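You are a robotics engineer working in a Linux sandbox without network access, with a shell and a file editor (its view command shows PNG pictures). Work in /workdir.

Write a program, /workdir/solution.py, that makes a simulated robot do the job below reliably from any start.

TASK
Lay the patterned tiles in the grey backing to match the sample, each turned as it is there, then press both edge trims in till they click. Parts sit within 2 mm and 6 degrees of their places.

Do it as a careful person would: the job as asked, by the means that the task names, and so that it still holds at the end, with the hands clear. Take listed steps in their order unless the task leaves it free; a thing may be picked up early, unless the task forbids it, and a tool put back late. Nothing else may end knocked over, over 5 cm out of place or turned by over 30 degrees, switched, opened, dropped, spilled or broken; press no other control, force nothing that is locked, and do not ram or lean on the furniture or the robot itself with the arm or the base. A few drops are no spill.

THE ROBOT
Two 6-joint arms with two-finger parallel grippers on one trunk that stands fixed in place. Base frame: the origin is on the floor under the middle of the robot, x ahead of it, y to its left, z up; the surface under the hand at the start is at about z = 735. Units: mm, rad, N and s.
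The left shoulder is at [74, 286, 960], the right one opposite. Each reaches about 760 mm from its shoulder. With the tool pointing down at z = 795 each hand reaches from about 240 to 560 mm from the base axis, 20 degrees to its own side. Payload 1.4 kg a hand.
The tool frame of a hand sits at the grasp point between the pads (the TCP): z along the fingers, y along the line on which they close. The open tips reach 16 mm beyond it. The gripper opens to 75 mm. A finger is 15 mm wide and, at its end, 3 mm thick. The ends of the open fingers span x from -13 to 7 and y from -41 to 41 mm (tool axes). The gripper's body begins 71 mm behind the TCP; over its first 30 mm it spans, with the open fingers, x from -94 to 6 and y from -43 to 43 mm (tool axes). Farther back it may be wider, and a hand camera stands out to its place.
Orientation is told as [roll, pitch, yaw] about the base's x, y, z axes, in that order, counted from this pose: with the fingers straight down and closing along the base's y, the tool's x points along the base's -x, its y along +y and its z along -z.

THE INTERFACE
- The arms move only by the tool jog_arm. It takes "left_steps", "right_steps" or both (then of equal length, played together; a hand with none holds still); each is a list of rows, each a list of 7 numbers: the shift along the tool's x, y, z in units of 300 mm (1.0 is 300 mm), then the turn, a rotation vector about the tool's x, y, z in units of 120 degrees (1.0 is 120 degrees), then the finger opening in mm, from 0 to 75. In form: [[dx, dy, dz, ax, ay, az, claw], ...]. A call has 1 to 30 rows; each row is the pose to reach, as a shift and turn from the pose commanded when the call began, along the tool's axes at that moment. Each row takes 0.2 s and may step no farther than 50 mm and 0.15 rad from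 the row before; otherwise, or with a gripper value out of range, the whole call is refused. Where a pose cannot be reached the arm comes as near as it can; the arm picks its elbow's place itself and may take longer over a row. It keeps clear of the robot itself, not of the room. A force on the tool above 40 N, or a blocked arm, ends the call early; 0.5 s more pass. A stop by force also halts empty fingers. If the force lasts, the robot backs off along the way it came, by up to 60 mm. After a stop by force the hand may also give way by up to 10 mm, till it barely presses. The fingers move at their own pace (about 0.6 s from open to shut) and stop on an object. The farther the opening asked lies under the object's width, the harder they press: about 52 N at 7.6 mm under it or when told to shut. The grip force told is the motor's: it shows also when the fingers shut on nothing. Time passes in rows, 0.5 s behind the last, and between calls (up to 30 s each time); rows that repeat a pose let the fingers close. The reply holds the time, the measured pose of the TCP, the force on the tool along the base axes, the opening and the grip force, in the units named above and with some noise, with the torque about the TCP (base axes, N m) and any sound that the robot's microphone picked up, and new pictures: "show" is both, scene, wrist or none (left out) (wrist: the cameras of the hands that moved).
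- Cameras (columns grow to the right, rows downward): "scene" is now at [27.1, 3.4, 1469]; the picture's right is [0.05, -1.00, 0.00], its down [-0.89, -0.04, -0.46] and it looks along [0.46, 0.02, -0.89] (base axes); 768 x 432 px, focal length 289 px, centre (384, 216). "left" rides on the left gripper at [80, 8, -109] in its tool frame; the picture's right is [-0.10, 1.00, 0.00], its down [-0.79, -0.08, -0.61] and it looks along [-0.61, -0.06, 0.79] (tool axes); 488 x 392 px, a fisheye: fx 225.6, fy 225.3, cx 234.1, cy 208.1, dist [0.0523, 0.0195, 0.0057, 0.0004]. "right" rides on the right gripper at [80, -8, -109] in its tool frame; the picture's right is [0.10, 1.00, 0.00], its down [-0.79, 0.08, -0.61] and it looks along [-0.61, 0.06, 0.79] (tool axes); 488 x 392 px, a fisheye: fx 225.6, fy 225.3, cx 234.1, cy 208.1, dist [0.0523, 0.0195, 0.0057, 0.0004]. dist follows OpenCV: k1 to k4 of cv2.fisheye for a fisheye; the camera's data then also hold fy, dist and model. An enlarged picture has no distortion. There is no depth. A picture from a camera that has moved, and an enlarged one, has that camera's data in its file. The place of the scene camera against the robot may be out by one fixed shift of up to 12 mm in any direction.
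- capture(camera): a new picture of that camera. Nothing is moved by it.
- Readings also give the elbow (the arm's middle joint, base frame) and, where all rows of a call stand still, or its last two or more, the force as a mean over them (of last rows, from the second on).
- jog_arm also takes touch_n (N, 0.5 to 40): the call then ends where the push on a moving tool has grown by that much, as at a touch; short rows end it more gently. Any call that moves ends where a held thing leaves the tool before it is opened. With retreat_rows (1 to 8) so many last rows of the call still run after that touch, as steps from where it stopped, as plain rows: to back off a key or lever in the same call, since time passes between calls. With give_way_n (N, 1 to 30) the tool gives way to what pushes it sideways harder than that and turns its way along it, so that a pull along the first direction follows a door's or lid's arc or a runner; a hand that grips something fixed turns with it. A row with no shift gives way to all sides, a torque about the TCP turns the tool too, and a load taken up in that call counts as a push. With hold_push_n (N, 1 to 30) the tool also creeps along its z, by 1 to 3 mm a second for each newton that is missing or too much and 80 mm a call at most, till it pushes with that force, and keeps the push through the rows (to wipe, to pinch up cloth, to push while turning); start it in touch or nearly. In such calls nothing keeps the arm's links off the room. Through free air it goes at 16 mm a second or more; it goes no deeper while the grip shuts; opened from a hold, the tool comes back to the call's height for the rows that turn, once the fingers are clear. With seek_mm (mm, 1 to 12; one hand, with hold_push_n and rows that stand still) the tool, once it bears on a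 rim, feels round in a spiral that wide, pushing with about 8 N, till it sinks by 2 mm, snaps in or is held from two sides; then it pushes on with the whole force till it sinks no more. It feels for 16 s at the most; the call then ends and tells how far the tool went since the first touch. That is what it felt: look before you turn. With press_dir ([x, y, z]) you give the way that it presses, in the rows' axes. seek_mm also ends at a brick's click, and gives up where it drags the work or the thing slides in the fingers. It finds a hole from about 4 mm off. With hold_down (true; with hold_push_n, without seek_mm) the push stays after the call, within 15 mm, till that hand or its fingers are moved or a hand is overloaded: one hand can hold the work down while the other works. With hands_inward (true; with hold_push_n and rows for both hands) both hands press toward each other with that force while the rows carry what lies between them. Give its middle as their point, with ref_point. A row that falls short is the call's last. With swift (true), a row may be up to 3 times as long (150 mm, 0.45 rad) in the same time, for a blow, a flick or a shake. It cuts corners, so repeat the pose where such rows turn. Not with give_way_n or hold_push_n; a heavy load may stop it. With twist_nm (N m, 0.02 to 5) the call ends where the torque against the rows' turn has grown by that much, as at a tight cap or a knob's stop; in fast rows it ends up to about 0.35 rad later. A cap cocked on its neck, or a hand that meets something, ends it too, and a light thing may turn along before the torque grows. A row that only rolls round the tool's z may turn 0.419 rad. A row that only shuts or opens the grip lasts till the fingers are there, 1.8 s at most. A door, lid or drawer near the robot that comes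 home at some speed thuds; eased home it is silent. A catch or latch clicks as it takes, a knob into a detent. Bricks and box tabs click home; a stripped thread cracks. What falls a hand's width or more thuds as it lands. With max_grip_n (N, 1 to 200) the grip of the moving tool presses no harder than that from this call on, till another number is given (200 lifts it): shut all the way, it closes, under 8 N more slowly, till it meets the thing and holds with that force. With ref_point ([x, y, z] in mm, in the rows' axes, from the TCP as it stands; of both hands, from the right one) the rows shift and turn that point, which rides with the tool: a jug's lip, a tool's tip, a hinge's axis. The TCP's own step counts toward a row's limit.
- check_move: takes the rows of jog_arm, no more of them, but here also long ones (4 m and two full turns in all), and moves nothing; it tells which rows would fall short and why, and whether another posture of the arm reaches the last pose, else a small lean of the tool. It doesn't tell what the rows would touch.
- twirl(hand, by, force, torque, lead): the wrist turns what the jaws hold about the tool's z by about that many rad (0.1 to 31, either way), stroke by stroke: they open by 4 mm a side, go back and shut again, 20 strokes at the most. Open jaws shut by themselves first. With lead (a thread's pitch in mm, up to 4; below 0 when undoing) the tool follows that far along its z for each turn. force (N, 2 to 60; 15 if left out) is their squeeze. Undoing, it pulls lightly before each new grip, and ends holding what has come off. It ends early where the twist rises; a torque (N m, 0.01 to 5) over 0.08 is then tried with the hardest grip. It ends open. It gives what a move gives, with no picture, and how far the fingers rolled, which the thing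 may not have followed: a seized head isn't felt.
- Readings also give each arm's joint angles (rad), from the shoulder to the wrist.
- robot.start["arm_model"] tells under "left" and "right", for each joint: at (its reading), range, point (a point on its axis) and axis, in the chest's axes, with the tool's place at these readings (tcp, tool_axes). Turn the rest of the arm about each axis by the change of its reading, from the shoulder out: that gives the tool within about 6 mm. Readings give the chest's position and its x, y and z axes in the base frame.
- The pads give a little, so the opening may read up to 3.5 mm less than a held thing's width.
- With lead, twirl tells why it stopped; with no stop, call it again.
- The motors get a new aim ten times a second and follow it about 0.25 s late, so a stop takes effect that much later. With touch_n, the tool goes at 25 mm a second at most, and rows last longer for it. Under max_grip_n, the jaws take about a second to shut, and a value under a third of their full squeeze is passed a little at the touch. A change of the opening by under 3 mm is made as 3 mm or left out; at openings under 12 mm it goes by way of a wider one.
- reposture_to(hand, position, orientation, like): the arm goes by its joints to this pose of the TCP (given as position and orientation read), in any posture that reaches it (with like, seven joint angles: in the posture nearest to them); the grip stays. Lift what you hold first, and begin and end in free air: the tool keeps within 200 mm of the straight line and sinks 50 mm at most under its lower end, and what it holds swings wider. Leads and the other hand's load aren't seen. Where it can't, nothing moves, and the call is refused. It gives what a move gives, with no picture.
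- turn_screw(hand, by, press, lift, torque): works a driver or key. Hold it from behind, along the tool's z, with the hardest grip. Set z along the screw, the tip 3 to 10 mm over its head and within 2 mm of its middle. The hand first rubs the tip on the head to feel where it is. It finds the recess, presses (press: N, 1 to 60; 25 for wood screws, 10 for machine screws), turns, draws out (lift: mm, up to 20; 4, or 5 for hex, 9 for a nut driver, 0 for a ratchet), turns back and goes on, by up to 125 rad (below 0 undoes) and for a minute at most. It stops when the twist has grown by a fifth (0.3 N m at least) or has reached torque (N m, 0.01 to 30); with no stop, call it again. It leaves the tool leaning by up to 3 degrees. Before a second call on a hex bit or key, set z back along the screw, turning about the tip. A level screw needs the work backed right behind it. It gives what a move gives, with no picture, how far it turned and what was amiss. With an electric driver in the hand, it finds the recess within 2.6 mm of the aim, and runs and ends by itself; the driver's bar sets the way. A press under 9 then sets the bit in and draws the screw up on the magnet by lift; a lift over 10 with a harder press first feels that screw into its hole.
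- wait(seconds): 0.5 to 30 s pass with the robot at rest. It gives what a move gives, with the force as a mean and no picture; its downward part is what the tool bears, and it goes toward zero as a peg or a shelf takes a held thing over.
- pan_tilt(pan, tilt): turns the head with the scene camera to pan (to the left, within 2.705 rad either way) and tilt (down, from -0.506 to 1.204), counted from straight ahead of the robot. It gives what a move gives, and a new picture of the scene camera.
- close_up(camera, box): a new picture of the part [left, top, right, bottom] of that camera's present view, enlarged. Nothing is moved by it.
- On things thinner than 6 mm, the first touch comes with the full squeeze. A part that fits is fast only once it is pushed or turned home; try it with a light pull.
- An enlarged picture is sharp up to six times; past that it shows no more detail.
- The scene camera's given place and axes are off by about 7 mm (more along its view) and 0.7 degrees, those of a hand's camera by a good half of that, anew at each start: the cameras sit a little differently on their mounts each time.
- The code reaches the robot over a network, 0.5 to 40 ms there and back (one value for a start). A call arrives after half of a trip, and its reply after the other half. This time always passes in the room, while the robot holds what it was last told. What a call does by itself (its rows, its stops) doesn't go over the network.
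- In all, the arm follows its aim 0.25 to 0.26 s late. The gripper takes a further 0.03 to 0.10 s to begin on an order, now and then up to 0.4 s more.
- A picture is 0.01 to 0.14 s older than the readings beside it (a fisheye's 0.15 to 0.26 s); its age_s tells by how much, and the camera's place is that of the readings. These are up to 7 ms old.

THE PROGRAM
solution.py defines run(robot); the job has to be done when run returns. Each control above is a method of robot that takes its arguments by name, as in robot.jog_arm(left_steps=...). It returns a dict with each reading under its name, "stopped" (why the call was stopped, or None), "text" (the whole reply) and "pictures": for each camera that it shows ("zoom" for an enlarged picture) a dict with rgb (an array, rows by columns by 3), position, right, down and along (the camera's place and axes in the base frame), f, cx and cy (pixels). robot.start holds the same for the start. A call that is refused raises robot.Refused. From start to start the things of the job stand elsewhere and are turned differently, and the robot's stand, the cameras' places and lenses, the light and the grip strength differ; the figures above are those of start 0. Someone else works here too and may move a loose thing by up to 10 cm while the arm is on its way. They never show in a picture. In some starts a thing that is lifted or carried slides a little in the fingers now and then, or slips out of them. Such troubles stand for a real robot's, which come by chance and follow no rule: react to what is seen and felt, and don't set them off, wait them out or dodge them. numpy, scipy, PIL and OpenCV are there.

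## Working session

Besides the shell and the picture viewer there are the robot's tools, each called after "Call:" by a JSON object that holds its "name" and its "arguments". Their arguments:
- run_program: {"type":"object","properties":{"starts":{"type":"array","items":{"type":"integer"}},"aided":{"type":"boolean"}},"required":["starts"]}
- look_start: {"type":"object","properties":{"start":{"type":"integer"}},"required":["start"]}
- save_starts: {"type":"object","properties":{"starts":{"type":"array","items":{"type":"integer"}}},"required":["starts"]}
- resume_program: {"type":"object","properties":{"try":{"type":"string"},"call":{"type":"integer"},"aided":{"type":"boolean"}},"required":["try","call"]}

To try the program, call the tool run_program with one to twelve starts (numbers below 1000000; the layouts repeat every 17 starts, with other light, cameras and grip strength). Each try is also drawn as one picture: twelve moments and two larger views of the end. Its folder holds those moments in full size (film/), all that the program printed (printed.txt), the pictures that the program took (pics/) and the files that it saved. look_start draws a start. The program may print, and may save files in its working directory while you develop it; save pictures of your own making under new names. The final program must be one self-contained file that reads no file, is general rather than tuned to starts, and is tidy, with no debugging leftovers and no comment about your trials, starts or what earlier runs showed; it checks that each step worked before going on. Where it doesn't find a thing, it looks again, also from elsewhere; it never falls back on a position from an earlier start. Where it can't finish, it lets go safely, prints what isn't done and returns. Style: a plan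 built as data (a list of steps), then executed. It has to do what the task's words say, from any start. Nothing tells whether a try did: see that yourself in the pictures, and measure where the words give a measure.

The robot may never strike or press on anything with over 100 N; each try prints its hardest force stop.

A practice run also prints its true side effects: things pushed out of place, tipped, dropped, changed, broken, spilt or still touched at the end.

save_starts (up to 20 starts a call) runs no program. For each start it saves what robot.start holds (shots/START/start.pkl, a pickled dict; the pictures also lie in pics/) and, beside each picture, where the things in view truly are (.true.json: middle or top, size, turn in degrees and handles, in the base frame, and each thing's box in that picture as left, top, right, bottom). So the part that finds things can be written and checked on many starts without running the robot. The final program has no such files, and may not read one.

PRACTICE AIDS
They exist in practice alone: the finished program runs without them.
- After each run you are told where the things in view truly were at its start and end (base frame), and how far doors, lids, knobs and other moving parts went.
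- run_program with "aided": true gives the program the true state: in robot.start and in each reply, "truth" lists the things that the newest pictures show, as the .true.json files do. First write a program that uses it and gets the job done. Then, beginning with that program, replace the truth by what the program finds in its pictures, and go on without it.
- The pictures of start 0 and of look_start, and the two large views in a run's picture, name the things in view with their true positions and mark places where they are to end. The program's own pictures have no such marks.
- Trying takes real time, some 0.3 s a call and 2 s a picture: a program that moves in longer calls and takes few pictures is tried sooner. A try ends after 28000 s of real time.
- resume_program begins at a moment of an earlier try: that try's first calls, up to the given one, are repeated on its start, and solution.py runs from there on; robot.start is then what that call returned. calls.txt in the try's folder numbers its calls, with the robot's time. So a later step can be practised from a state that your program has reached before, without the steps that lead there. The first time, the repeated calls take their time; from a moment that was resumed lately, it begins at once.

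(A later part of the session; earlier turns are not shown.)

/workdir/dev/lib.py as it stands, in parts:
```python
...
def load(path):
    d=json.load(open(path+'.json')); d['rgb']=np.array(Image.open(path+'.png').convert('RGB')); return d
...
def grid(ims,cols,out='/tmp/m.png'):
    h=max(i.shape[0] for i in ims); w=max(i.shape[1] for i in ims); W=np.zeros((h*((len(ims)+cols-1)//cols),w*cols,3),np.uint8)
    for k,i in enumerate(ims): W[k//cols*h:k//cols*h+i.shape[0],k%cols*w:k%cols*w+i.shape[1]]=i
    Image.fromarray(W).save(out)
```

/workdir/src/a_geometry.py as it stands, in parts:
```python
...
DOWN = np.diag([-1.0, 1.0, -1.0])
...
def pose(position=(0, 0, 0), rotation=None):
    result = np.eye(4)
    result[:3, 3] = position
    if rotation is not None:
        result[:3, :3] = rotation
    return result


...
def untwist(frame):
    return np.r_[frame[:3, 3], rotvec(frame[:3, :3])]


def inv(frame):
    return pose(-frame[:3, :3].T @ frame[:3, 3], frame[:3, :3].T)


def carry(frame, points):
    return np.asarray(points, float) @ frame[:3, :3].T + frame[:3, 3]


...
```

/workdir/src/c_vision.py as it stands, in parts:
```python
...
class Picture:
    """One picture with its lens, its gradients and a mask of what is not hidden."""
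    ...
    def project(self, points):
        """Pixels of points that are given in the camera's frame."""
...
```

```bash
cd /workdir; cat src/c_vision.py src/d_chain.py; cat dev/lib.py dev/arm0.py dev/t1.py
```

```text
# ---------------------------------------------------------------- pictures

# A fitted pose, the share of its edges in view that were found, their number, and
# the information matrix of the pose in the thing's own axes.
Fit = namedtuple("Fit", "frame support count information")


class Picture:
    """One picture with its lens, its gradients and a mask of what is not hidden."""

    def __init__(self, data):
        self.rgb = np.asarray(data["rgb"], np.float32)
        self.focal = np.array([data["f"], data.get("fy", data["f"])], float)
        self.centre = np.array([data["cx"], data["cy"]], float)
        self.bend = data["dist"] if data.get("model") == "fisheye" else None
        axes = Rotation.from_matrix(np.array([data["right"], data["down"], data["along"]]).T)
        self.told = pose(data["position"], axes.as_matrix())
        smooth = cv2.GaussianBlur(self.rgb, (0, 0), 0.7)
        self.slopes = [cv2.Sobel(smooth, cv2.CV_32F, dx, 1 - dx) / 8 for dx in (1, 0)]
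        rows, columns = np.indices(self.rgb.shape[:2])
        self.free = np.zeros(self.rgb.shape[:2], np.uint8)
        self.free[3:-3, 3:-3] = 1
        if self.bend is not None:
            self.free[np.hypot(columns - self.centre[0], rows - self.centre[1]) > 1.19 * self.focal[0]] = 0

    def project(self, points):
        """Pixels of points that are given in the camera's frame."""
        across = points[..., :2]
        if self.bend is None:
            return np.clip(across / np.maximum(points[..., 2:], 1e-3), -9, 9) * self.focal + self.centre
        radius = norm(across) + 1e-9
        angle = np.minimum(np.arctan2(radius, points[..., 2]), 1.7)
        spread = angle * (1 + np.polyval(np.r_[self.bend[::-1], 0], angle ** 2))
        return across * (spread / radius)[..., None] * self.focal + self.centre

    @staticmethod
    def read(image, pixels, mode=cv2.INTER_LINEAR):
        pixels = pixels.astype(np.float32).reshape(len(pixels), -1, 2)
        return cv2.remap(image, pixels[..., 0], pixels[..., 1], mode)

    def masked(self, frame, bodies, margin=3, free=None):
        """The mask without the convex bodies that stand at this pose."""
        free = (self.free if free is None else free).copy()
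        for body in bodies:
            hull = cv2.convexHull(np.round(self.project(carry(frame, body))).astype(np.int32))
            cv2.fillConvexPoly(free, hull, 0)
            cv2.polylines(free, [hull], True, 0, 2 * margin + 1)
        return free

    def in_view(self, frame, points, free=None):
        pixels = self.project(carry(frame, points))
        return self.read(self.free if free is None else free, pixels, cv2.INTER_NEAREST)[:, 0] > 0

    def find_edges(self, frame, edges, reach):
        """The edge next to each model point: its pixel, its normal, and whether there is one."""
        pixels = self.project(carry(frame, edges.points))
        along = self.project(carry(frame, edges.points + 0.1 * edges.along)) - pixels
        along /= norm(along)[:, None] + 1e-9
        normal = along[:, ::-1] * (-1, 1)
        scale = 10 * np.sum((self.project(carry(frame, edges.points + 0.1 * edges.inward)) - pixels) * normal, 1)
        normal *= np.sign(scale)[:, None]
        span = np.clip(reach * np.abs(scale), 2.0, 30.0)
        steps = np.linspace(-1, 1, 41 if span.max() > 10 else 21)
        track = pixels[:, None] + (span[:, None] * steps)[..., None] * normal[:, None]
        slope = sum(self.read(self.slopes[k], track + side * along[:, None], cv2.INTER_CUBIC) * normal[:, None, k:k + 1]
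                    for k in (0, 1) for side in (-0.8, 0.8)) / 2
        rise = np.einsum("nsc,nc->ns", slope, MIX_WEIGHTS[edges.mix])
        peaks = (rise[:, 1:-1] >= rise[:, :-2]) & (rise[:, 1:-1] > rise[:, 2:]) & (rise[:, 1:-1] > 1.5)
        best = 1 + np.argmax(peaks * np.sqrt(np.abs(rise[:, 1:-1])) * np.exp(-steps[1:-1] ** 2), axis=1)
        before, top, after = (rise[np.arange(len(best)), best + k] for k in (-1, 0, 1))
        shift = np.clip((before - after) / (2 * (before - 2 * top + after) - 1e-6), -1, 1)
        offset = span * (steps[best] + shift * (steps[1] - steps[0]))
        return pixels + offset[:, None] * normal, normal, peaks.any(axis=1), span

    def fit(self, frame, edges, reaches, doubt, free=None):
        """Refine a thing's pose in the camera's frame; `doubt` is the spread of the first guess."""
        guess, prior = frame, np.diag(np.asarray(doubt, float) ** -2)
        support, count, information = 0.0, 0, np.zeros((6, 6))
        for reach in reaches:
            seen = chosen(edges, self.in_view(frame, edges.points, free))
            if len(seen.mix) < 8:
                return Fit(guess, 0.0, 0, np.zeros((6, 6)))
            target, normal, found, span = self.find_edges(frame, seen, reach)
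            pixels = self.project(carry(frame, seen.points))
            push = np.stack([np.sum((self.project(carry(frame, seen.points + 0.01 * axis)) - pixels) * normal, 1)
                             for axis in (X, Y, Z)], 1) * 100
            jacobian = np.c_[push, np.cross(seen.points, push)]
            miss, step, away = np.sum((target - pixels) * normal, 1), np.zeros(6), untwist(inv(guess) @ frame)
            for share in (0.6, 0.4, 0.25, 0.2, 0.2):
                width = share * span
                weight = found / (1 + ((miss - jacobian @ step) / width) ** 2) ** 2 / (2 * width) ** 2
                information = jacobian.T @ (jacobian * weight[:, None])
                step = np.linalg.solve(information + prior, jacobian.T @ (weight * miss) - prior @ away)
            frame = frame @ twist(step)
            good = found & (np.abs(miss - jacobian @ step) < np.maximum(0.9, 0.35 * span))
            support, count = good.mean(), int(good.sum())
        return Fit(frame, support, count, information)


class TopView:
    """A picture laid flat on the xy plane of a frame, for finding outlines anywhere in it."""

    def __init__(self, picture, frame, x_range, y_range, grain, free=None):
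        self.grain, self.corner = grain, np.array([x_range[0], y_range[0]], float)
        xs, ys = np.meshgrid(np.arange(*x_range, grain), np.arange(*y_range, grain), indexing="ij")
        pixels = picture.project(carry(frame, np.stack([xs, ys, 0 * xs], -1)))
        self.free = picture.read(picture.free if free is None else free, pixels, cv2.INTER_NEAREST).astype(np.float32)
        self.rgb = picture.read(cv2.GaussianBlur(picture.rgb, (0, 0), 0.6), pixels)
        self.fields = {}

    def field(self, mix):
        """The direction of the mix's slope, of length near one on any clear edge."""
        if mix not in self.fields:
            level = cv2.GaussianBlur(self.rgb @ MIX_WEIGHTS[mix], (0, 0), 0.7)
            slope = np.stack([cv2.Sobel(level, cv2.CV_32F, 1 - k, k) / 8 for k in (1, 0)])
            self.fields[mix] = slope * self.free / np.sqrt(np.sum(slope ** 2, 0) + 4.0 ** 2)
        return self.fields[mix]

    def score(self, edges, least_seen):
        """For each place, how well the outline agrees with the picture if it stands there."""
        total, seen = np.zeros_like(self.free), np.zeros_like(self.free)
        rows, columns = total.shape
        cells = np.round(edges.points[:, :2] / self.grain).astype(int).tolist()
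        for (i, j), (nx, ny, _), mix in zip(cells, edges.inward.tolist(), edges.mix.tolist()):
            if abs(i) < rows and abs(j) < columns:
                here = np.s_[max(0, -i):rows - max(0, i), max(0, -j):columns - max(0, j)]
                there = np.s_[max(0, i):rows - max(0, -i), max(0, j):columns - max(0, -j)]
                slope_x, slope_y = self.field(mix)
                total[here] += nx * slope_x[there] + ny * slope_y[there]
                seen[here] += self.free[there]
        return total / np.maximum(seen, least_seen * len(cells))

    def search(self, edges, yaws, threshold, spacing, least_seen=0.7, most=12):
        """The best places of an outline, as (score, pose in this view's frame)."""
        best, best_yaw = np.full_like(self.free, -1), np.zeros_like(self.free)
        for yaw in yaws:
            score = self.score(placed(flat(0, 0, 0, yaw), edges), least_seen)
            best_yaw[score > best] = yaw
            best = np.maximum(best, score)
        found = []
        while len(found) < most and best.max() > threshold:
            i, j = np.unravel_index(best.argmax(), best.shape)
            found.append((float(best[i, j]), flat(*(self.corner + self.grain * np.array([i, j])), 0, best_yaw[i, j])))
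            cv2.circle(best, (int(j), int(i)), round(spacing / self.grain), -1, -1)
        return found


# ---------------------------------------------------------------- kinematics

MOVING_JOINTS = [0, 1, 3, 4, 5, 6]
LEAST_BEND = 0.42


def angle_about(axis, a, b):
    return np.arctan2(axis @ np.cross(a, b), a @ b - (a @ axis) * (b @ axis))


class Chain:
    """One arm's joints: a swivel, three parallel hinges, and two wrist axes that meet."""

    def __init__(self, start, side):
        model = start["arm_model"][side]
        chest = pose(start["chest position"], np.array(start["chest axes"]).T)
        self.home = np.array(model["at"])[MOVING_JOINTS]
        self.limits = np.array(model["range"])[MOVING_JOINTS]
        self.points = carry(chest, np.array(model["point"])[MOVING_JOINTS])
        axes = np.array(model["axis"])[MOVING_JOINTS] @ chest[:3, :3].T
        self.axes = axes / norm(axes)[:, None]
        self.tool = chest @ pose(model["tcp"], Rotation.from_matrix(np.array(model["tool_axes"]).T).as_matrix())
        self.wrist = self.points[4] + self.axes[4] * ((self.points[5] - self.points[4]) @ self.axes[4])
        self.wrist_in_tool = carry(inv(self.tool), self.wrist)
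        self.upper, self.fore = np.diff(self.points[1:4], axis=0)
        self.bend = angle_about(self.axes[2], self.upper, self.fore)

    def forward(self, angles):
        """The tool's pose, and its Jacobian: shift and turn along the base axes per joint."""
        frame, points, axes = np.eye(4), [], []
        for point, axis, change in zip(self.points, self.axes, angles - self.home):
            points.append(carry(frame, point))
            axes.append(frame[:3, :3] @ axis)
            rotation = turn(axis * change)
            frame = frame @ pose(point - rotation @ point, rotation)
        frame = frame @ self.tool
        return frame, np.r_[np.cross(axes, frame[:3, 3] - points).T, np.transpose(axes)]

    def inverse(self, frame):
        """The joint angles for a tool pose, and how far (rad) they keep from the nearest limit."""
        swivel_axis, hinge, _, _, yaw_axis, roll_axis = self.axes
        foot, shoulder, _, knuckle = self.points[:4]
        wrist = carry(frame, self.wrist_in_tool) - foot
        swivel = angle_about(swivel_axis, self.wrist - foot, wrist)
        back = turn(-swivel * swivel_axis)
        spin = back @ frame[:3, :3] @ self.tool[:3, :3].T
        pointing = spin @ roll_axis
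        sense = np.sign(hinge @ np.cross(yaw_axis, roll_axis))
        yaw = sense * (np.arcsin(np.clip(hinge @ pointing, -1, 1)) - np.arcsin(hinge @ roll_axis))
        yawed = turn(yaw * yaw_axis)
        pitch = angle_about(hinge, yawed @ roll_axis, pointing)
        pitched = turn(pitch * hinge)
        roll = angle_about(roll_axis, yaw_axis, (pitched @ yawed).T @ spin @ yaw_axis)
        reach = foot + back @ wrist - pitched @ (self.wrist - knuckle) - shoulder
        a, b = norm(self.upper), norm(self.fore)
        cosine = (reach @ reach - a * a - b * b) / (2 * a * b)
        bend = np.arccos(np.clip(cosine, -1, 1))
        elbow = bend - self.bend
        lift = angle_about(hinge, self.upper + turn(elbow * hinge) @ self.fore, reach)
        angles = self.home + (swivel, lift, elbow, pitch - lift - elbow, yaw, roll)
        middle = self.limits.mean(axis=1)
        angles = middle + wrap(angles - middle)
        room = min((angles - self.limits[:, 0]).min(), (self.limits[:, 1] - angles).min())
        return angles, min(room, (bend - LEAST_BEND - max(0, cosine - 1)) / 2)

import glob as _g, pickle, json, time, sys
from PIL import Image
for _f in sorted(_g.glob('/workdir/src/*.py')): exec(compile(open(_f).read(),_f,'exec'))
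np.set_printoptions(precision=2,suppress=True,linewidth=200)
def load(path):
    d=json.load(open(path+'.json')); d['rgb']=np.array(Image.open(path+'.png').convert('RGB')); return d
def truth(s):
    T={}
    for c in ['scene','left','right']:
        for t in json.load(open(f'/workdir/shots/{s}/pics/000_{c}.true.json'))['things']: T[(t['name'],tuple(t['centre']))]=t
    return list(T.values())
def draw(pic,items,scale=2,mask=None):
    im=np.clip(pic.rgb,0,255).astype(np.uint8).copy()
    if mask is not None: im[mask==0]=im[mask==0]//2+np.array([0,0,90],np.uint8)
    im=cv2.resize(im,None,fx=scale,fy=scale,interpolation=cv2.INTER_CUBIC)
    for T,P,c in items:
        for u in pic.project(carry(T,P)): cv2.circle(im,tuple(np.round(((u+.5)*scale-.5)*8).astype(int).tolist()),8,c,-1,cv2.LINE_AA,3)
    return im
def grid(ims,cols,out='/tmp/m.png'):
    h=max(i.shape[0] for i in ims); w=max(i.shape[1] for i in ims); W=np.zeros((h*((len(ims)+cols-1)//cols),w*cols,3),np.uint8)
    for k,i in enumerate(ims): W[k//cols*h:k//cols*h+i.shape[0],k%cols*w:k%cols*w+i.shape[1]]=i
    Image.fromarray(W).save(out)

import pickle
class Arm0:
    def __init__(s,robot,n):
        s.r=robot; s.n=n; s.chain=Chain(robot.start,n); s.take(robot.start); s.cmd=s.read.copy(); s.g=75.
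    def take(s,rep):
        s.rep={k:v for k,v in rep.items() if k!='pictures'}
        s.read=pose(rep[s.n+'_position'],Rotation.from_euler('xyz',rep[s.n+'_orientation']).as_matrix()@DOWN)
    def run(s,poses,g=None,**kw):
        if g is not None: s.g=g
        for k in range(0,len(poses),30):
            rows=[[float(v) for v in np.r_[untwist(inv(s.cmd)@p)/np.repeat([300,120*DEG],3),s.g]] for p in poses[k:k+30]]
            rep=s.r.jog_arm(**{s.n+'_steps':rows},**kw); s.cmd=poses[k:k+30][-1]; s.take(rep)
            if rep['stopped'] or 'out of reach' in rep['text']: print('!!',rep['stopped'],[l for l in rep['text'].split('\n') if 'reach' in l])
        return rep
    def path(s,a,b,step=35):
        d=untwist(inv(a)@b); n=int(max(1,np.ceil(norm(d[:3])/step),np.ceil(norm(d[3:])/.14)))
        return [between(a,b,k/n) for k in range(1,n+1)]
    def go(s,T,hold=2,g=None,step=35,**kw):
        return s.run(s.path(s.cmd,T,step)+[T]*hold,g,**kw)
def tool(x,y,z,yaw=0,pitch=0,roll=0): return pose((x,y,z),turn(Z*yaw*DEG)@DOWN@turn(Y*pitch*DEG)@turn(X*roll*DEG))
exec(open('/workdir/dev/lib.py').read())
def rib_lines():
    parts=[]
    for x in (-54,0,54): parts+= [stroke((x+2.5,135),(x+2.5,-135),'pale',18),stroke((x-2.5,-135),(x-2.5,135),'pale',18)]
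    for y in (np.arange(6)-2.5)*54: parts+=[stroke((-54,y+2.5),(54,y+2.5),'pale',18),stroke((54,y-2.5),(-54,y-2.5),'pale',18)]
    parts.append(outline(rectangle(*BACKING_HALF),'pale',12))
    return joined(parts)
ims=[]
for s in range(17):
    st=pickle.load(open(f'shots/{s}/start.pkl','rb')); b=[t for t in truth(s) if 'backing' in t['name']][0]['centre']
    for c in('left','right'):
        t0=time.time(); pic=Picture(st['pictures'][c])
        plane=flat(0,0,765); V=TopView(pic,inv(pic.told)@plane,(150,750),(-400,500),2.5)
        f=V.search(rib_lines(),np.arange(-90,90,3)*DEG,0.1,30,least_seen=.6,most=3)
        best=None
        for sc,F in f:
            T=inv(pic.told)@plane@F
            for reaches in((9,7,5),(4,3,2,1.5)):
                r=pic.fit(T,backing_edges(inv(T)[:3,3],6),reaches,[20,20,20,.06,.06,.1]); T=r.frame
            if best is None or r.count>best.count: best=r
        W=pic.told@best.frame
        print(s,c,[(round(a,2),(F[:2,3]-b[:2]).round().tolist()) for a,F in f],'sup %.2f'%best.support,best.count,W[:3,3]-[b[0],b[1],765],rotvec(W[:3,:3])/DEG,'%.1fs'%(time.time()-t0))
        ims.append(draw(pic,[(best.frame,backing_edges(inv(best.frame)[:3,3],12).points,(255,0,0))],1))
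grid(ims[:16],4)
```

```bash
cd /workdir; cat solution.py | tail -60; cat dev/c1.py; cat dev/c2.py; ls runs/005_start1 runs/005_start1/pics | head -100; cat shots/1/pics/000_left.true.json | head -c 2500
```

```text
        bend = np.arccos(np.clip(cosine, -1, 1))
        elbow = bend - self.bend
        lift = angle_about(hinge, self.upper + turn(elbow * hinge) @ self.fore, reach)
        angles = self.home + (swivel, lift, elbow, pitch - lift - elbow, yaw, roll)
        middle = self.limits.mean(axis=1)
        angles = middle + wrap(angles - middle)
        room = min((angles - self.limits[:, 0]).min(), (self.limits[:, 1] - angles).min())
        return angles, min(room, (bend - LEAST_BEND - max(0, cosine - 1)) / 2)


import pickle
class Arm0:
    def __init__(s,robot,n):
        s.r=robot; s.n=n; s.chain=Chain(robot.start,n); s.take(robot.start); s.cmd=s.read.copy(); s.g=75.
    def take(s,rep):
        s.rep={k:v for k,v in rep.items() if k!='pictures'}
        s.read=pose(rep[s.n+'_position'],Rotation.from_euler('xyz',rep[s.n+'_orientation']).as_matrix()@DOWN)
    def run(s,poses,g=None,**kw):
        if g is not None: s.g=g
        for k in range(0,len(poses),30):
            rows=[[float(v) for v in np.r_[untwist(inv(s.cmd)@p)/np.repeat([300,120*DEG],3),s.g]] for p in poses[k:k+30]]
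            rep=s.r.jog_arm(**{s.n+'_steps':rows},**kw); s.cmd=poses[k:k+30][-1]; s.take(rep)
            if rep['stopped'] or 'out of reach' in rep['text']: print('!!',rep['stopped'],[l for l in rep['text'].split('\n') if 'reach' in l])
        return rep
    def path(s,a,b,step=35):
        d=untwist(inv(a)@b); n=int(max(1,np.ceil(norm(d[:3])/step),np.ceil(norm(d[3:])/.14)))
        return [between(a,b,k/n) for k in range(1,n+1)]
    def go(s,T,hold=2,g=None,step=35,**kw):
        return s.run(s.path(s.cmd,T,step)+[T]*hold,g,**kw)
def tool(x,y,z,yaw=0,pitch=0,roll=0): return pose((x,y,z),turn(Z*yaw*DEG)@DOWN@turn(Y*pitch*DEG)@turn(X*roll*DEG))
def run(robot):
    b=[t for t in robot.start['truth'] if 'backing' in t['name']][0]['centre']
    A={n:Arm0(robot,n) for n in('left','right')}; out=[]
    rng=np.random.default_rng(1)
    def cap(a,tag,box=None):
        rep=robot.capture(camera=a.n) if box is None else robot.close_up(camera=a.n,box=box)
        out.append((tag,a.n,a.cmd,a.rep,list(rep['pictures'].values())[0]))
    for n,sg in(('left',1),('right',-1)):
        a=A[n]; o=A['right' if n=='left' else 'left']
        o.go(tool(250,-sg*380,980))
        k=0
        while k<14:
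            T=tool(b[0]+rng.uniform(-110,110),b[1]+sg*rng.uniform(-100,220),rng.choice([815,820,860,930]),rng.uniform(-120,120),rng.uniform(-25,25),rng.uniform(-15,15))
            if min(a.chain.inverse(p)[1] for p in a.path(a.cmd,T))<0.03: continue
            k+=1; a.go(T); cap(a,'cal')
            if k<3: a.take(robot.wait(seconds=2)); cap(a,'again')
        a.go(tool(b[0]-30,b[1]+sg*100,830),hold=0)
        T=tool(b[0]-30,b[1]+sg*100,810); q=a.chain.inverse(T)[0]
        off=np.array([.015,-.02,-.02,.04,.025,.025])
        for k in range(6):
            S=a.chain.forward(q+off)[0]
            a.run(a.path(a.cmd,S,8)+[S]+[between(S,T,u) for u in(.4,.7,.9,1,1,1)]); cap(a,'uni')
        for k in range(5):
            amp=np.array([.016,.016,.016,.018,.028,.022])*rng.choice([-1,1],6)
            a.run([a.chain.forward(q+amp*(1-i/10)*(-1)**i)[0] for i in range(10) for _ in(0,1)]+[T,T]); cap(a,'dither')
        a.go(tool(b[0]-150,b[1]+sg*100,830))
        for g in(75,50,25):
            a.go(a.cmd,g=g,hold=4); cap(a,'gap',[140,130,330,260])
        a.go(a.cmd,g=75)
    pickle.dump((robot.start,out),open('out.pkl','wb'))
exec(open('/workdir/dev/lib.py').read())
def rib_lines():
    parts=[]
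    for x in (-54,0,54): parts+= [stroke((x+2.5,135),(x+2.5,-135),'pale',18),stroke((x-2.5,-135),(x-2.5,135),'pale',18)]
    for y in (np.arange(6)-2.5)*54: parts+=[stroke((-54,y+2.5),(54,y+2.5),'pale',18),stroke((54,y-2.5),(-54,y-2.5),'pale',18)]
    parts.append(outline(rectangle(*BACKING_HALF),'pale',12))
    return joined(parts)
res={}
for s in(1,8,11):
    st,out=pickle.load(open(f'runs/005_start{s}/out.pkl','rb')); b=[t for t in st['truth'] if 'backing' in t['name']][0]['centre']
    K=flat(b[0],b[1],765); L=[]; last=None
    for tag,n,cmd,rep,d in out:
        if tag=='gap': continue
        pic=Picture(d); g=cv2.GaussianBlur(pic.rgb.max(2),(0,0),1); dark=cv2.dilate(cv2.morphologyEx((g<np.percentile(g,50)*.55).astype(np.uint8),cv2.MORPH_OPEN,np.ones((9,9))),np.ones((9,9))); pic.free[dark>0]=0
        best=None
        for tl in [None,(0,0),(4,0),(-4,0),(0,4),(0,-4)]:
            if tl is None:
                if last is None or tag=='cal': continue
                cands=[inv(pic.told)@last]
            else:
                cam=pose(pic.told[:3,3],turn(np.array([*tl,0])*DEG)@pic.told[:3,:3])
                V=TopView(pic,inv(cam)@K,(-130,130),(-200,200),2)
                cands=[inv(cam)@K@F for sc,F in V.search(rib_lines(),np.arange(-10,11,2)*DEG,0.05,30,least_seen=.3,most=3) if abs(F[:2,3]).max()<50]
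            for T in cands:
                for reaches in((9,7,5),(4,3,2,1.5)):
                    r=pic.fit(T,backing_edges(inv(T)[:3,3],4),reaches,[20,20,20,.06,.06,.1]); T=r.frame
                if best is None or r.count*r.support>best.count*best.support: best=r
            if best and best.support>.85: break
        if best is None: print(s,n,tag,'none'); continue
        last=pic.told@best.frame
        read=pose(rep[n+'_position'],Rotation.from_euler('xyz',rep[n+'_orientation']).as_matrix()@DOWN)
        true=K@inv(best.frame)@inv(pic.told)@read
        print(s,n,tag,'sup %.2f'%best.support,best.count,'read-cmd',read[:3,3]-cmd[:3,3],rotvec(read[:3,:3]@cmd[:3,:3].T)/DEG,'true-cmd',true[:3,3]-cmd[:3,3],rotvec(true[:3,:3]@cmd[:3,:3].T)/DEG)
        L.append((tag,n,cmd,read,pic.told,best,rep))
    res[s]=(st,K,[(a,b,c,d,e,tuple(f),g) for a,b,c,d,e,f,g in L])
pickle.dump(res,open('/tmp/cal.pkl','wb'))
exec(open('/workdir/dev/lib.py').read())
from scipy.optimize import least_squares
res=pickle.load(open('/tmp/cal.pkl','rb'))
for s,(st,K,L) in res.items():
  for n in('left','right'):
    C=Chain(st,n); D=[]
    for tag,m,cmd,read,told,f,rep in L:
        f=Fit(*f)
        if m!=n or f.support<.8 or tag=='again' or (tag!='cal' and sum(d[0]==tag for d in D)>=1): continue
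        q=C.inverse(read)[0]; qc=C.inverse(cmd)[0]
        D.append((tag,q,np.tanh((qc-q)/.003),K@inv(f.frame),inv(read)@told))
    Xm=D[0][4]
    def grav(q):
        T,J=C.forward(q); w=carry(T,C.wrist_in_tool*.6)
        return (J[2]+np.cross(J[3:].T,w-T[:3,3])[:,2])/400
    G=[grav(d[1]) for d in D]
    def r(x,use):
        o=[]
        for (tag,q,sg,cam,_),g in zip(D,G):
            T=C.forward(q+x[:6]+use[0]*x[12:18]*g+use[1]*x[18:24]*sg)[0]
            e=inv(T)@cam@inv(Xm@twist(x[6:12]))
            o.append(untwist(e)*[1,1,1,250,250,250])
        return np.r_[np.concatenate(o),x[:6]/.04*.5,x[6:9]/3*.5,x[9:12]/.005*.5,x[12:18]/.02*.5,x[18:24]/.005*.5]
    for use in((0,0),(1,0),(1,1)):
        o=least_squares(r,np.zeros(24),args=(use,)); e=o.fun[:6*len(D)].reshape(-1,6)/[1,1,1,250*DEG,250*DEG,250*DEG]
        print(s,n,len(D),use,'rms',np.sqrt((e**2).mean(0)),'off',o.x[:6]/DEG,'X',o.x[6:9],o.x[9:12]/DEG,*(['sag',o.x[13:17]/DEG,'play',o.x[18:]/DEG] if use[1] else []))
runs/005_start1:
calls.txt
film
film.png
out.pkl
pics
printed.txt
solution.py

runs/005_start1/pics:
000_left.json
000_left.png
000_right.json
000_right.png
000_scene.json
000_scene.png
004_left.json
004_left.png
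006_left.json
006_left.png
009_left.json
009_left.png
011_left.json
011_left.png
014_left.json
014_left.png
016_left.json
016_left.png
019_left.json
019_left.png
021_left.json
021_left.png
024_left.json
024_left.png
026_left.json
026_left.png
029_left.json
029_left.png
031_left.json
031_left.png
033_left.json
033_left.png
036_left.json
036_left.png
038_left.json
038_left.png
041_left.json
041_left.png
044_left.json
044_left.png
047_left.json
047_left.png
049_left.json
049_left.png
051_left.json
051_left.png
054_left.json
054_left.png
056_left.json
056_left.png
059_left.json
059_left.png
061_left.json
061_left.png
064_left.json
064_left.png
066_left.json
066_left.png
069_left.json
069_left.png
072_zoom.json
072_zoom.png
074_zoom.json
074_zoom.png
077_zoom.json
077_zoom.png
082_right.json
082_right.png
084_right.json
084_right.png
087_right.json
087_right.png
089_right.json
089_right.png
092_right.json
092_right.png
094_right.json
094_right.png
097_right.json
097_right.png
099_right.json
099_right.png
101_right.json
101_right.png
104_right.json
104_right.png
106_right.json
106_right.png
108_right.json
108_right.png
{"time_s": 0.0, "things": [{"name": "yellow patterned tile", "centre": [385.0, -150.0, 759.0], "size": [50.0, 50.0, 8.0], "yaw": 87.0, "tilt": 0, "foot_top_z": [755.0, 763.0], "box": [60, 154, 94, 186]}, {"name": "blue patterned tile", "centre": [295.0, 300.0, 759.0], "size": [50.0, 50.0, 8.0], "yaw": -93.0, "tilt": 0, "foot_top_z": [755.0, 763.0], "box": [328, 99, 375, 141]}, {"name": "green patterned tile", "centre": [340.0, 390.0, 759.0], "size": [50.0, 50.0, 8.0], "yaw": 177.0, "tilt": 0, "foot_top_z": [755.0, 763.0], "box": [372, 136, 411, 171]}, {"name": "blue patterned tile", "centre": [340.0, -240.0, 759.0], "size": [50.0, 50.0, 8.0], "yaw": -177.0, "tilt":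 0, "foot_top_z": [755.0, 763.0], "box": [16, 133, 51, 166]}, {"name": "yellow patterned tile", "centre": [385.0, 300.0, 759.0], "size": [50.0, 50.0, 8.0], "yaw": -90.0, "tilt": 0, "foot_top_z": [755.0, 763.0], "box": [320, 158, 357, 189]}, {"name": "blue patterned tile", "centre": [295.0, -150.0, 759.0], "size": [50.0, 50.0, 8.0], "yaw": 3.0, "tilt": 0, "foot_top_z": [755.0, 763.0], "box": [42, 101, 84, 140]}, {"name": "yellow patterned tile", "centre": [430.0, -240.0, 759.0], "size": [50.0, 50.0, 8.0], "yaw": -93.0, "tilt": 0, "foot_top_z": [755.0, 763.0], "box": [35, 179, 64, 204]}, {"name": "green patterned tile", "centre": [475.0, -150.0, 759.0], "size": [50.0, 50.0, 8.0], "yaw": 180.0, "tilt": 0, "foot_top_z": [755.0, 763.0], "box": [77, 199, 106, 223]}, {"name": "yellow patterned tile", "centre": [475.0, 300.0, 759.0], "size": [50.0, 50.0, 8.0], "yaw": 93.0, "tilt": 0, "foot_top_z": [755.0, 763.0], "box": [331, 206, 342, 214]}, {"name": "blue patterned tile", "centre": [430.0, 390.0, 759.0], "size": [50.0, 50.0, 8.0], "yaw": 90.0, "tilt": 0, "foot_top_z": [755.0, 763.0], "box": [359, 186, 391, 211]}, {"name": "aluminium edge trim", "centre": [223.0, -37.0, 757.0], "size": [270.0, 11.0, 21.0], "yaw": -94.0, "tilt": 0, "foot_top_z": [747.0, 768.0], "box": [31, 41, 214, 96]}, {"name": "aluminium edge trim", "centre": [554.0, -101.0, 757.0], "size": [270.0, 11.0, 21.0], "yaw": 79.0, "tilt": 0, "foot_top_z": [747.0, 768.0], "box": [68, 226, 186, 259]}, {"name": "grey tile backing", "centre": [365.0, 75.0, 758.0], "size": [310.0, 164.0, 22.0], "yaw": -90.0, "tilt": 0, "foot_top_z": [747.0, 769.0], "box": [88, 101, 314, 206]}, {"name": "tiling kit board", "centre": [465.0, 75.0, 745.0], "size": [760.0, 550.0, 20.0], "yaw": -90.0, "tilt": 0, "foot_top_z": [735.0, 755.0],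 "box": [-23, 61, 455, 272]
```

View /workdir/start0/pics/000_scene.png

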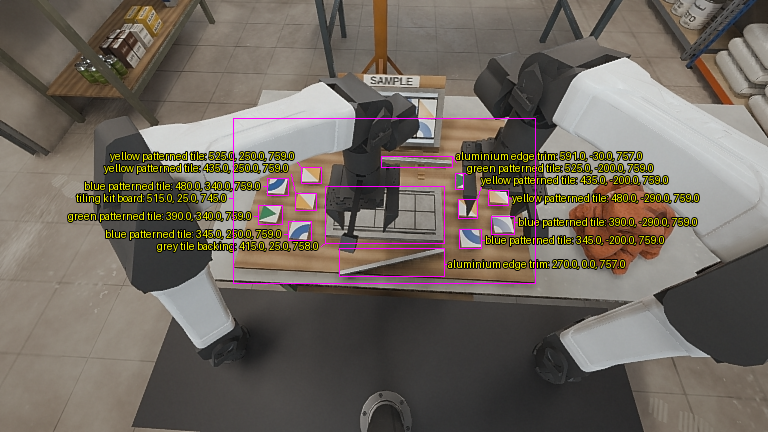

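View /tmp/m.png

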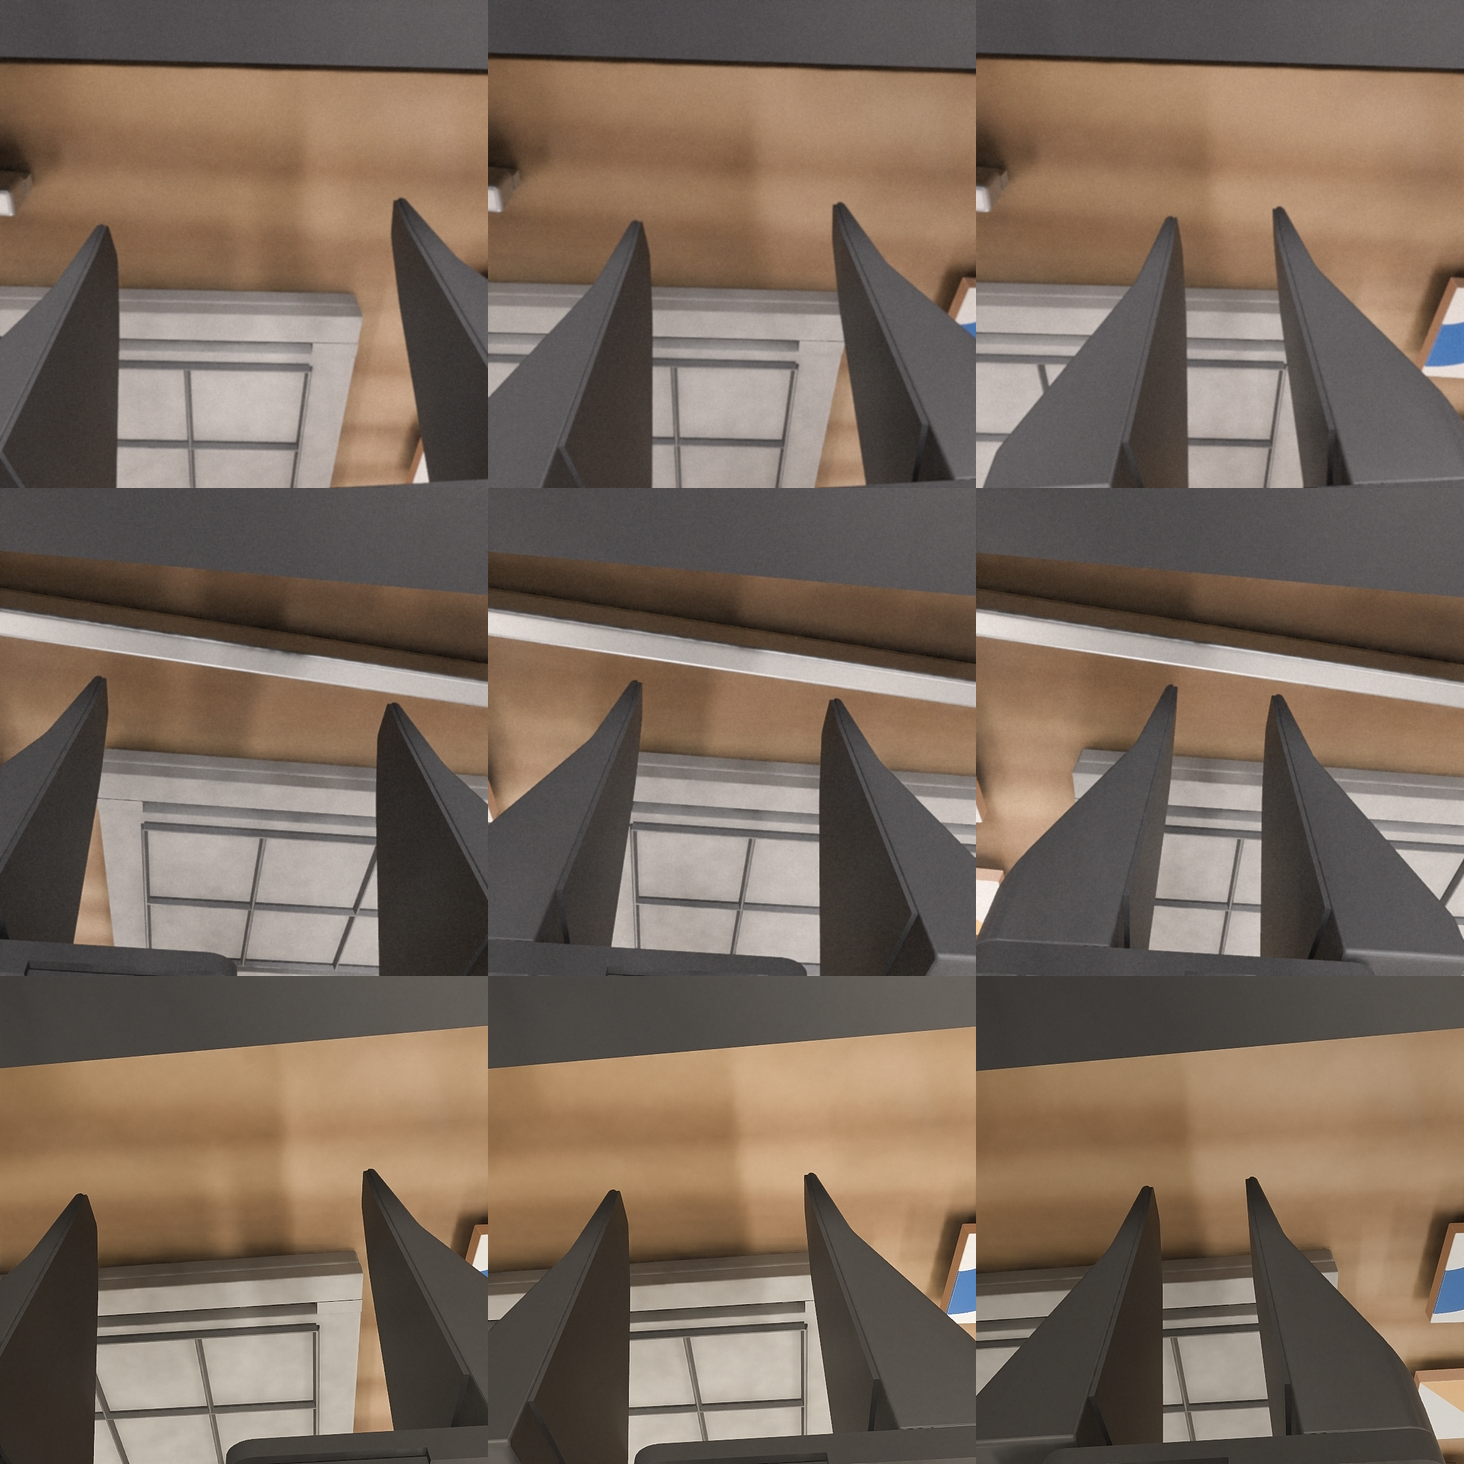

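```bash
cd /workdir; cat > dev/f3.py <<'EOF'
exec(open('/workdir/dev/lib.py').read())
G={}
for s in(1,8,11):
    st,out=pickle.load(open(f'runs/005_start{s}/out.pkl','rb'))
    for tag,n,cmd,rep,d in out:
        if tag=='gap':
            read=pose(rep[n+'_position'],Rotation.from_euler('xyz',rep[n+'_orientation']).as_matrix()@DOWN)
            p=Picture(d); G.setdefault((s,n),[]).append((rep[n+'_finger_gap'],d,inv(read)@p.told))
            print(s,n,rep[n+'_finger_gap'],d['f'],d['cx'],d['cy'],untwist(inv(read)@p.told))
pickle.dump(G,open('/tmp/G.pkl','wb'))
ims=[]
for key in [(8,'left'),(8,'right')]:
  for g,d,Xm in G[key][::2]:
    p=Picture(d)
    for sg in(-1,1):
        u=p.project(carry(inv(Xm),np.array([2,sg*(g/2+1),16.]))).astype(int)
        c=d['rgb'][u[1]-30:u[1]+90,max(0,u[0]-60):u[0]+60]
        ims.append(cv2.resize(np.clip((c/255.)**.6*255,0,255).astype(np.uint8),None,fx=4,fy=4,interpolation=cv2.INTER_CUBIC))
grid(ims,4)
EOF
python3 dev/f3.py
```

```text
1 left 75.1 531.7 241.2 278.7 [  80.29    8.28 -109.62   -0.5    -0.55    1.6 ]
1 left 50.0 531.7 241.2 278.7 [  80.4     8.56 -109.44   -0.5    -0.55    1.6 ]
1 left 25.2 531.7 241.2 278.7 [  80.29    8.62 -109.44   -0.5    -0.55    1.6 ]
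1 right 75.1 531.7 241.2 278.7 [  79.85   -7.94 -109.38   -0.53   -0.48    1.41]
1 right 50.0 531.7 241.2 278.7 [  80.06   -7.98 -109.26   -0.53   -0.48    1.42]
1 right 25.2 531.7 241.2 278.7 [  80.07   -7.89 -109.38   -0.53   -0.48    1.42]
8 left 74.9 531.7 241.2 278.7 [  79.79    8.62 -109.96   -0.5    -0.55    1.6 ]
8 left 49.9 531.7 241.2 278.7 [  79.97    8.51 -109.83   -0.5    -0.55    1.6 ]
8 left 25.0 531.7 241.2 278.7 [  79.95    8.24 -110.06   -0.5    -0.55    1.6 ]
8 right 74.9 531.7 241.2 278.7 [  77.98   -7.76 -106.99   -0.54   -0.48    1.41]
8 right 49.9 531.7 241.2 278.7 [  78.05   -7.75 -107.28   -0.53   -0.48    1.41]
8 right 25.0 531.7 241.2 278.7 [  78.06   -7.77 -107.31   -0.53   -0.48    1.41]
11 left 75.0 531.7 241.2 278.7 [  79.59    8.08 -109.79   -0.5    -0.55    1.6 ]
11 left 50.1 531.7 241.2 278.7 [  79.19    8.14 -109.96   -0.49   -0.55    1.6 ]
11 left 24.9 531.7 241.2 278.7 [  79.29    8.05 -109.95   -0.5    -0.55    1.6 ]
11 right 75.0 531.7 241.2 278.7 [  80.23   -8.25 -109.71   -0.53   -0.48    1.41]
11 right 50.1 531.7 241.2 278.7 [  80.35   -8.43 -109.58   -0.53   -0.48    1.42]
11 right 24.9 531.7 241.2 278.7 [  80.31   -8.5  -109.83   -0.53   -0.48    1.41]
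```

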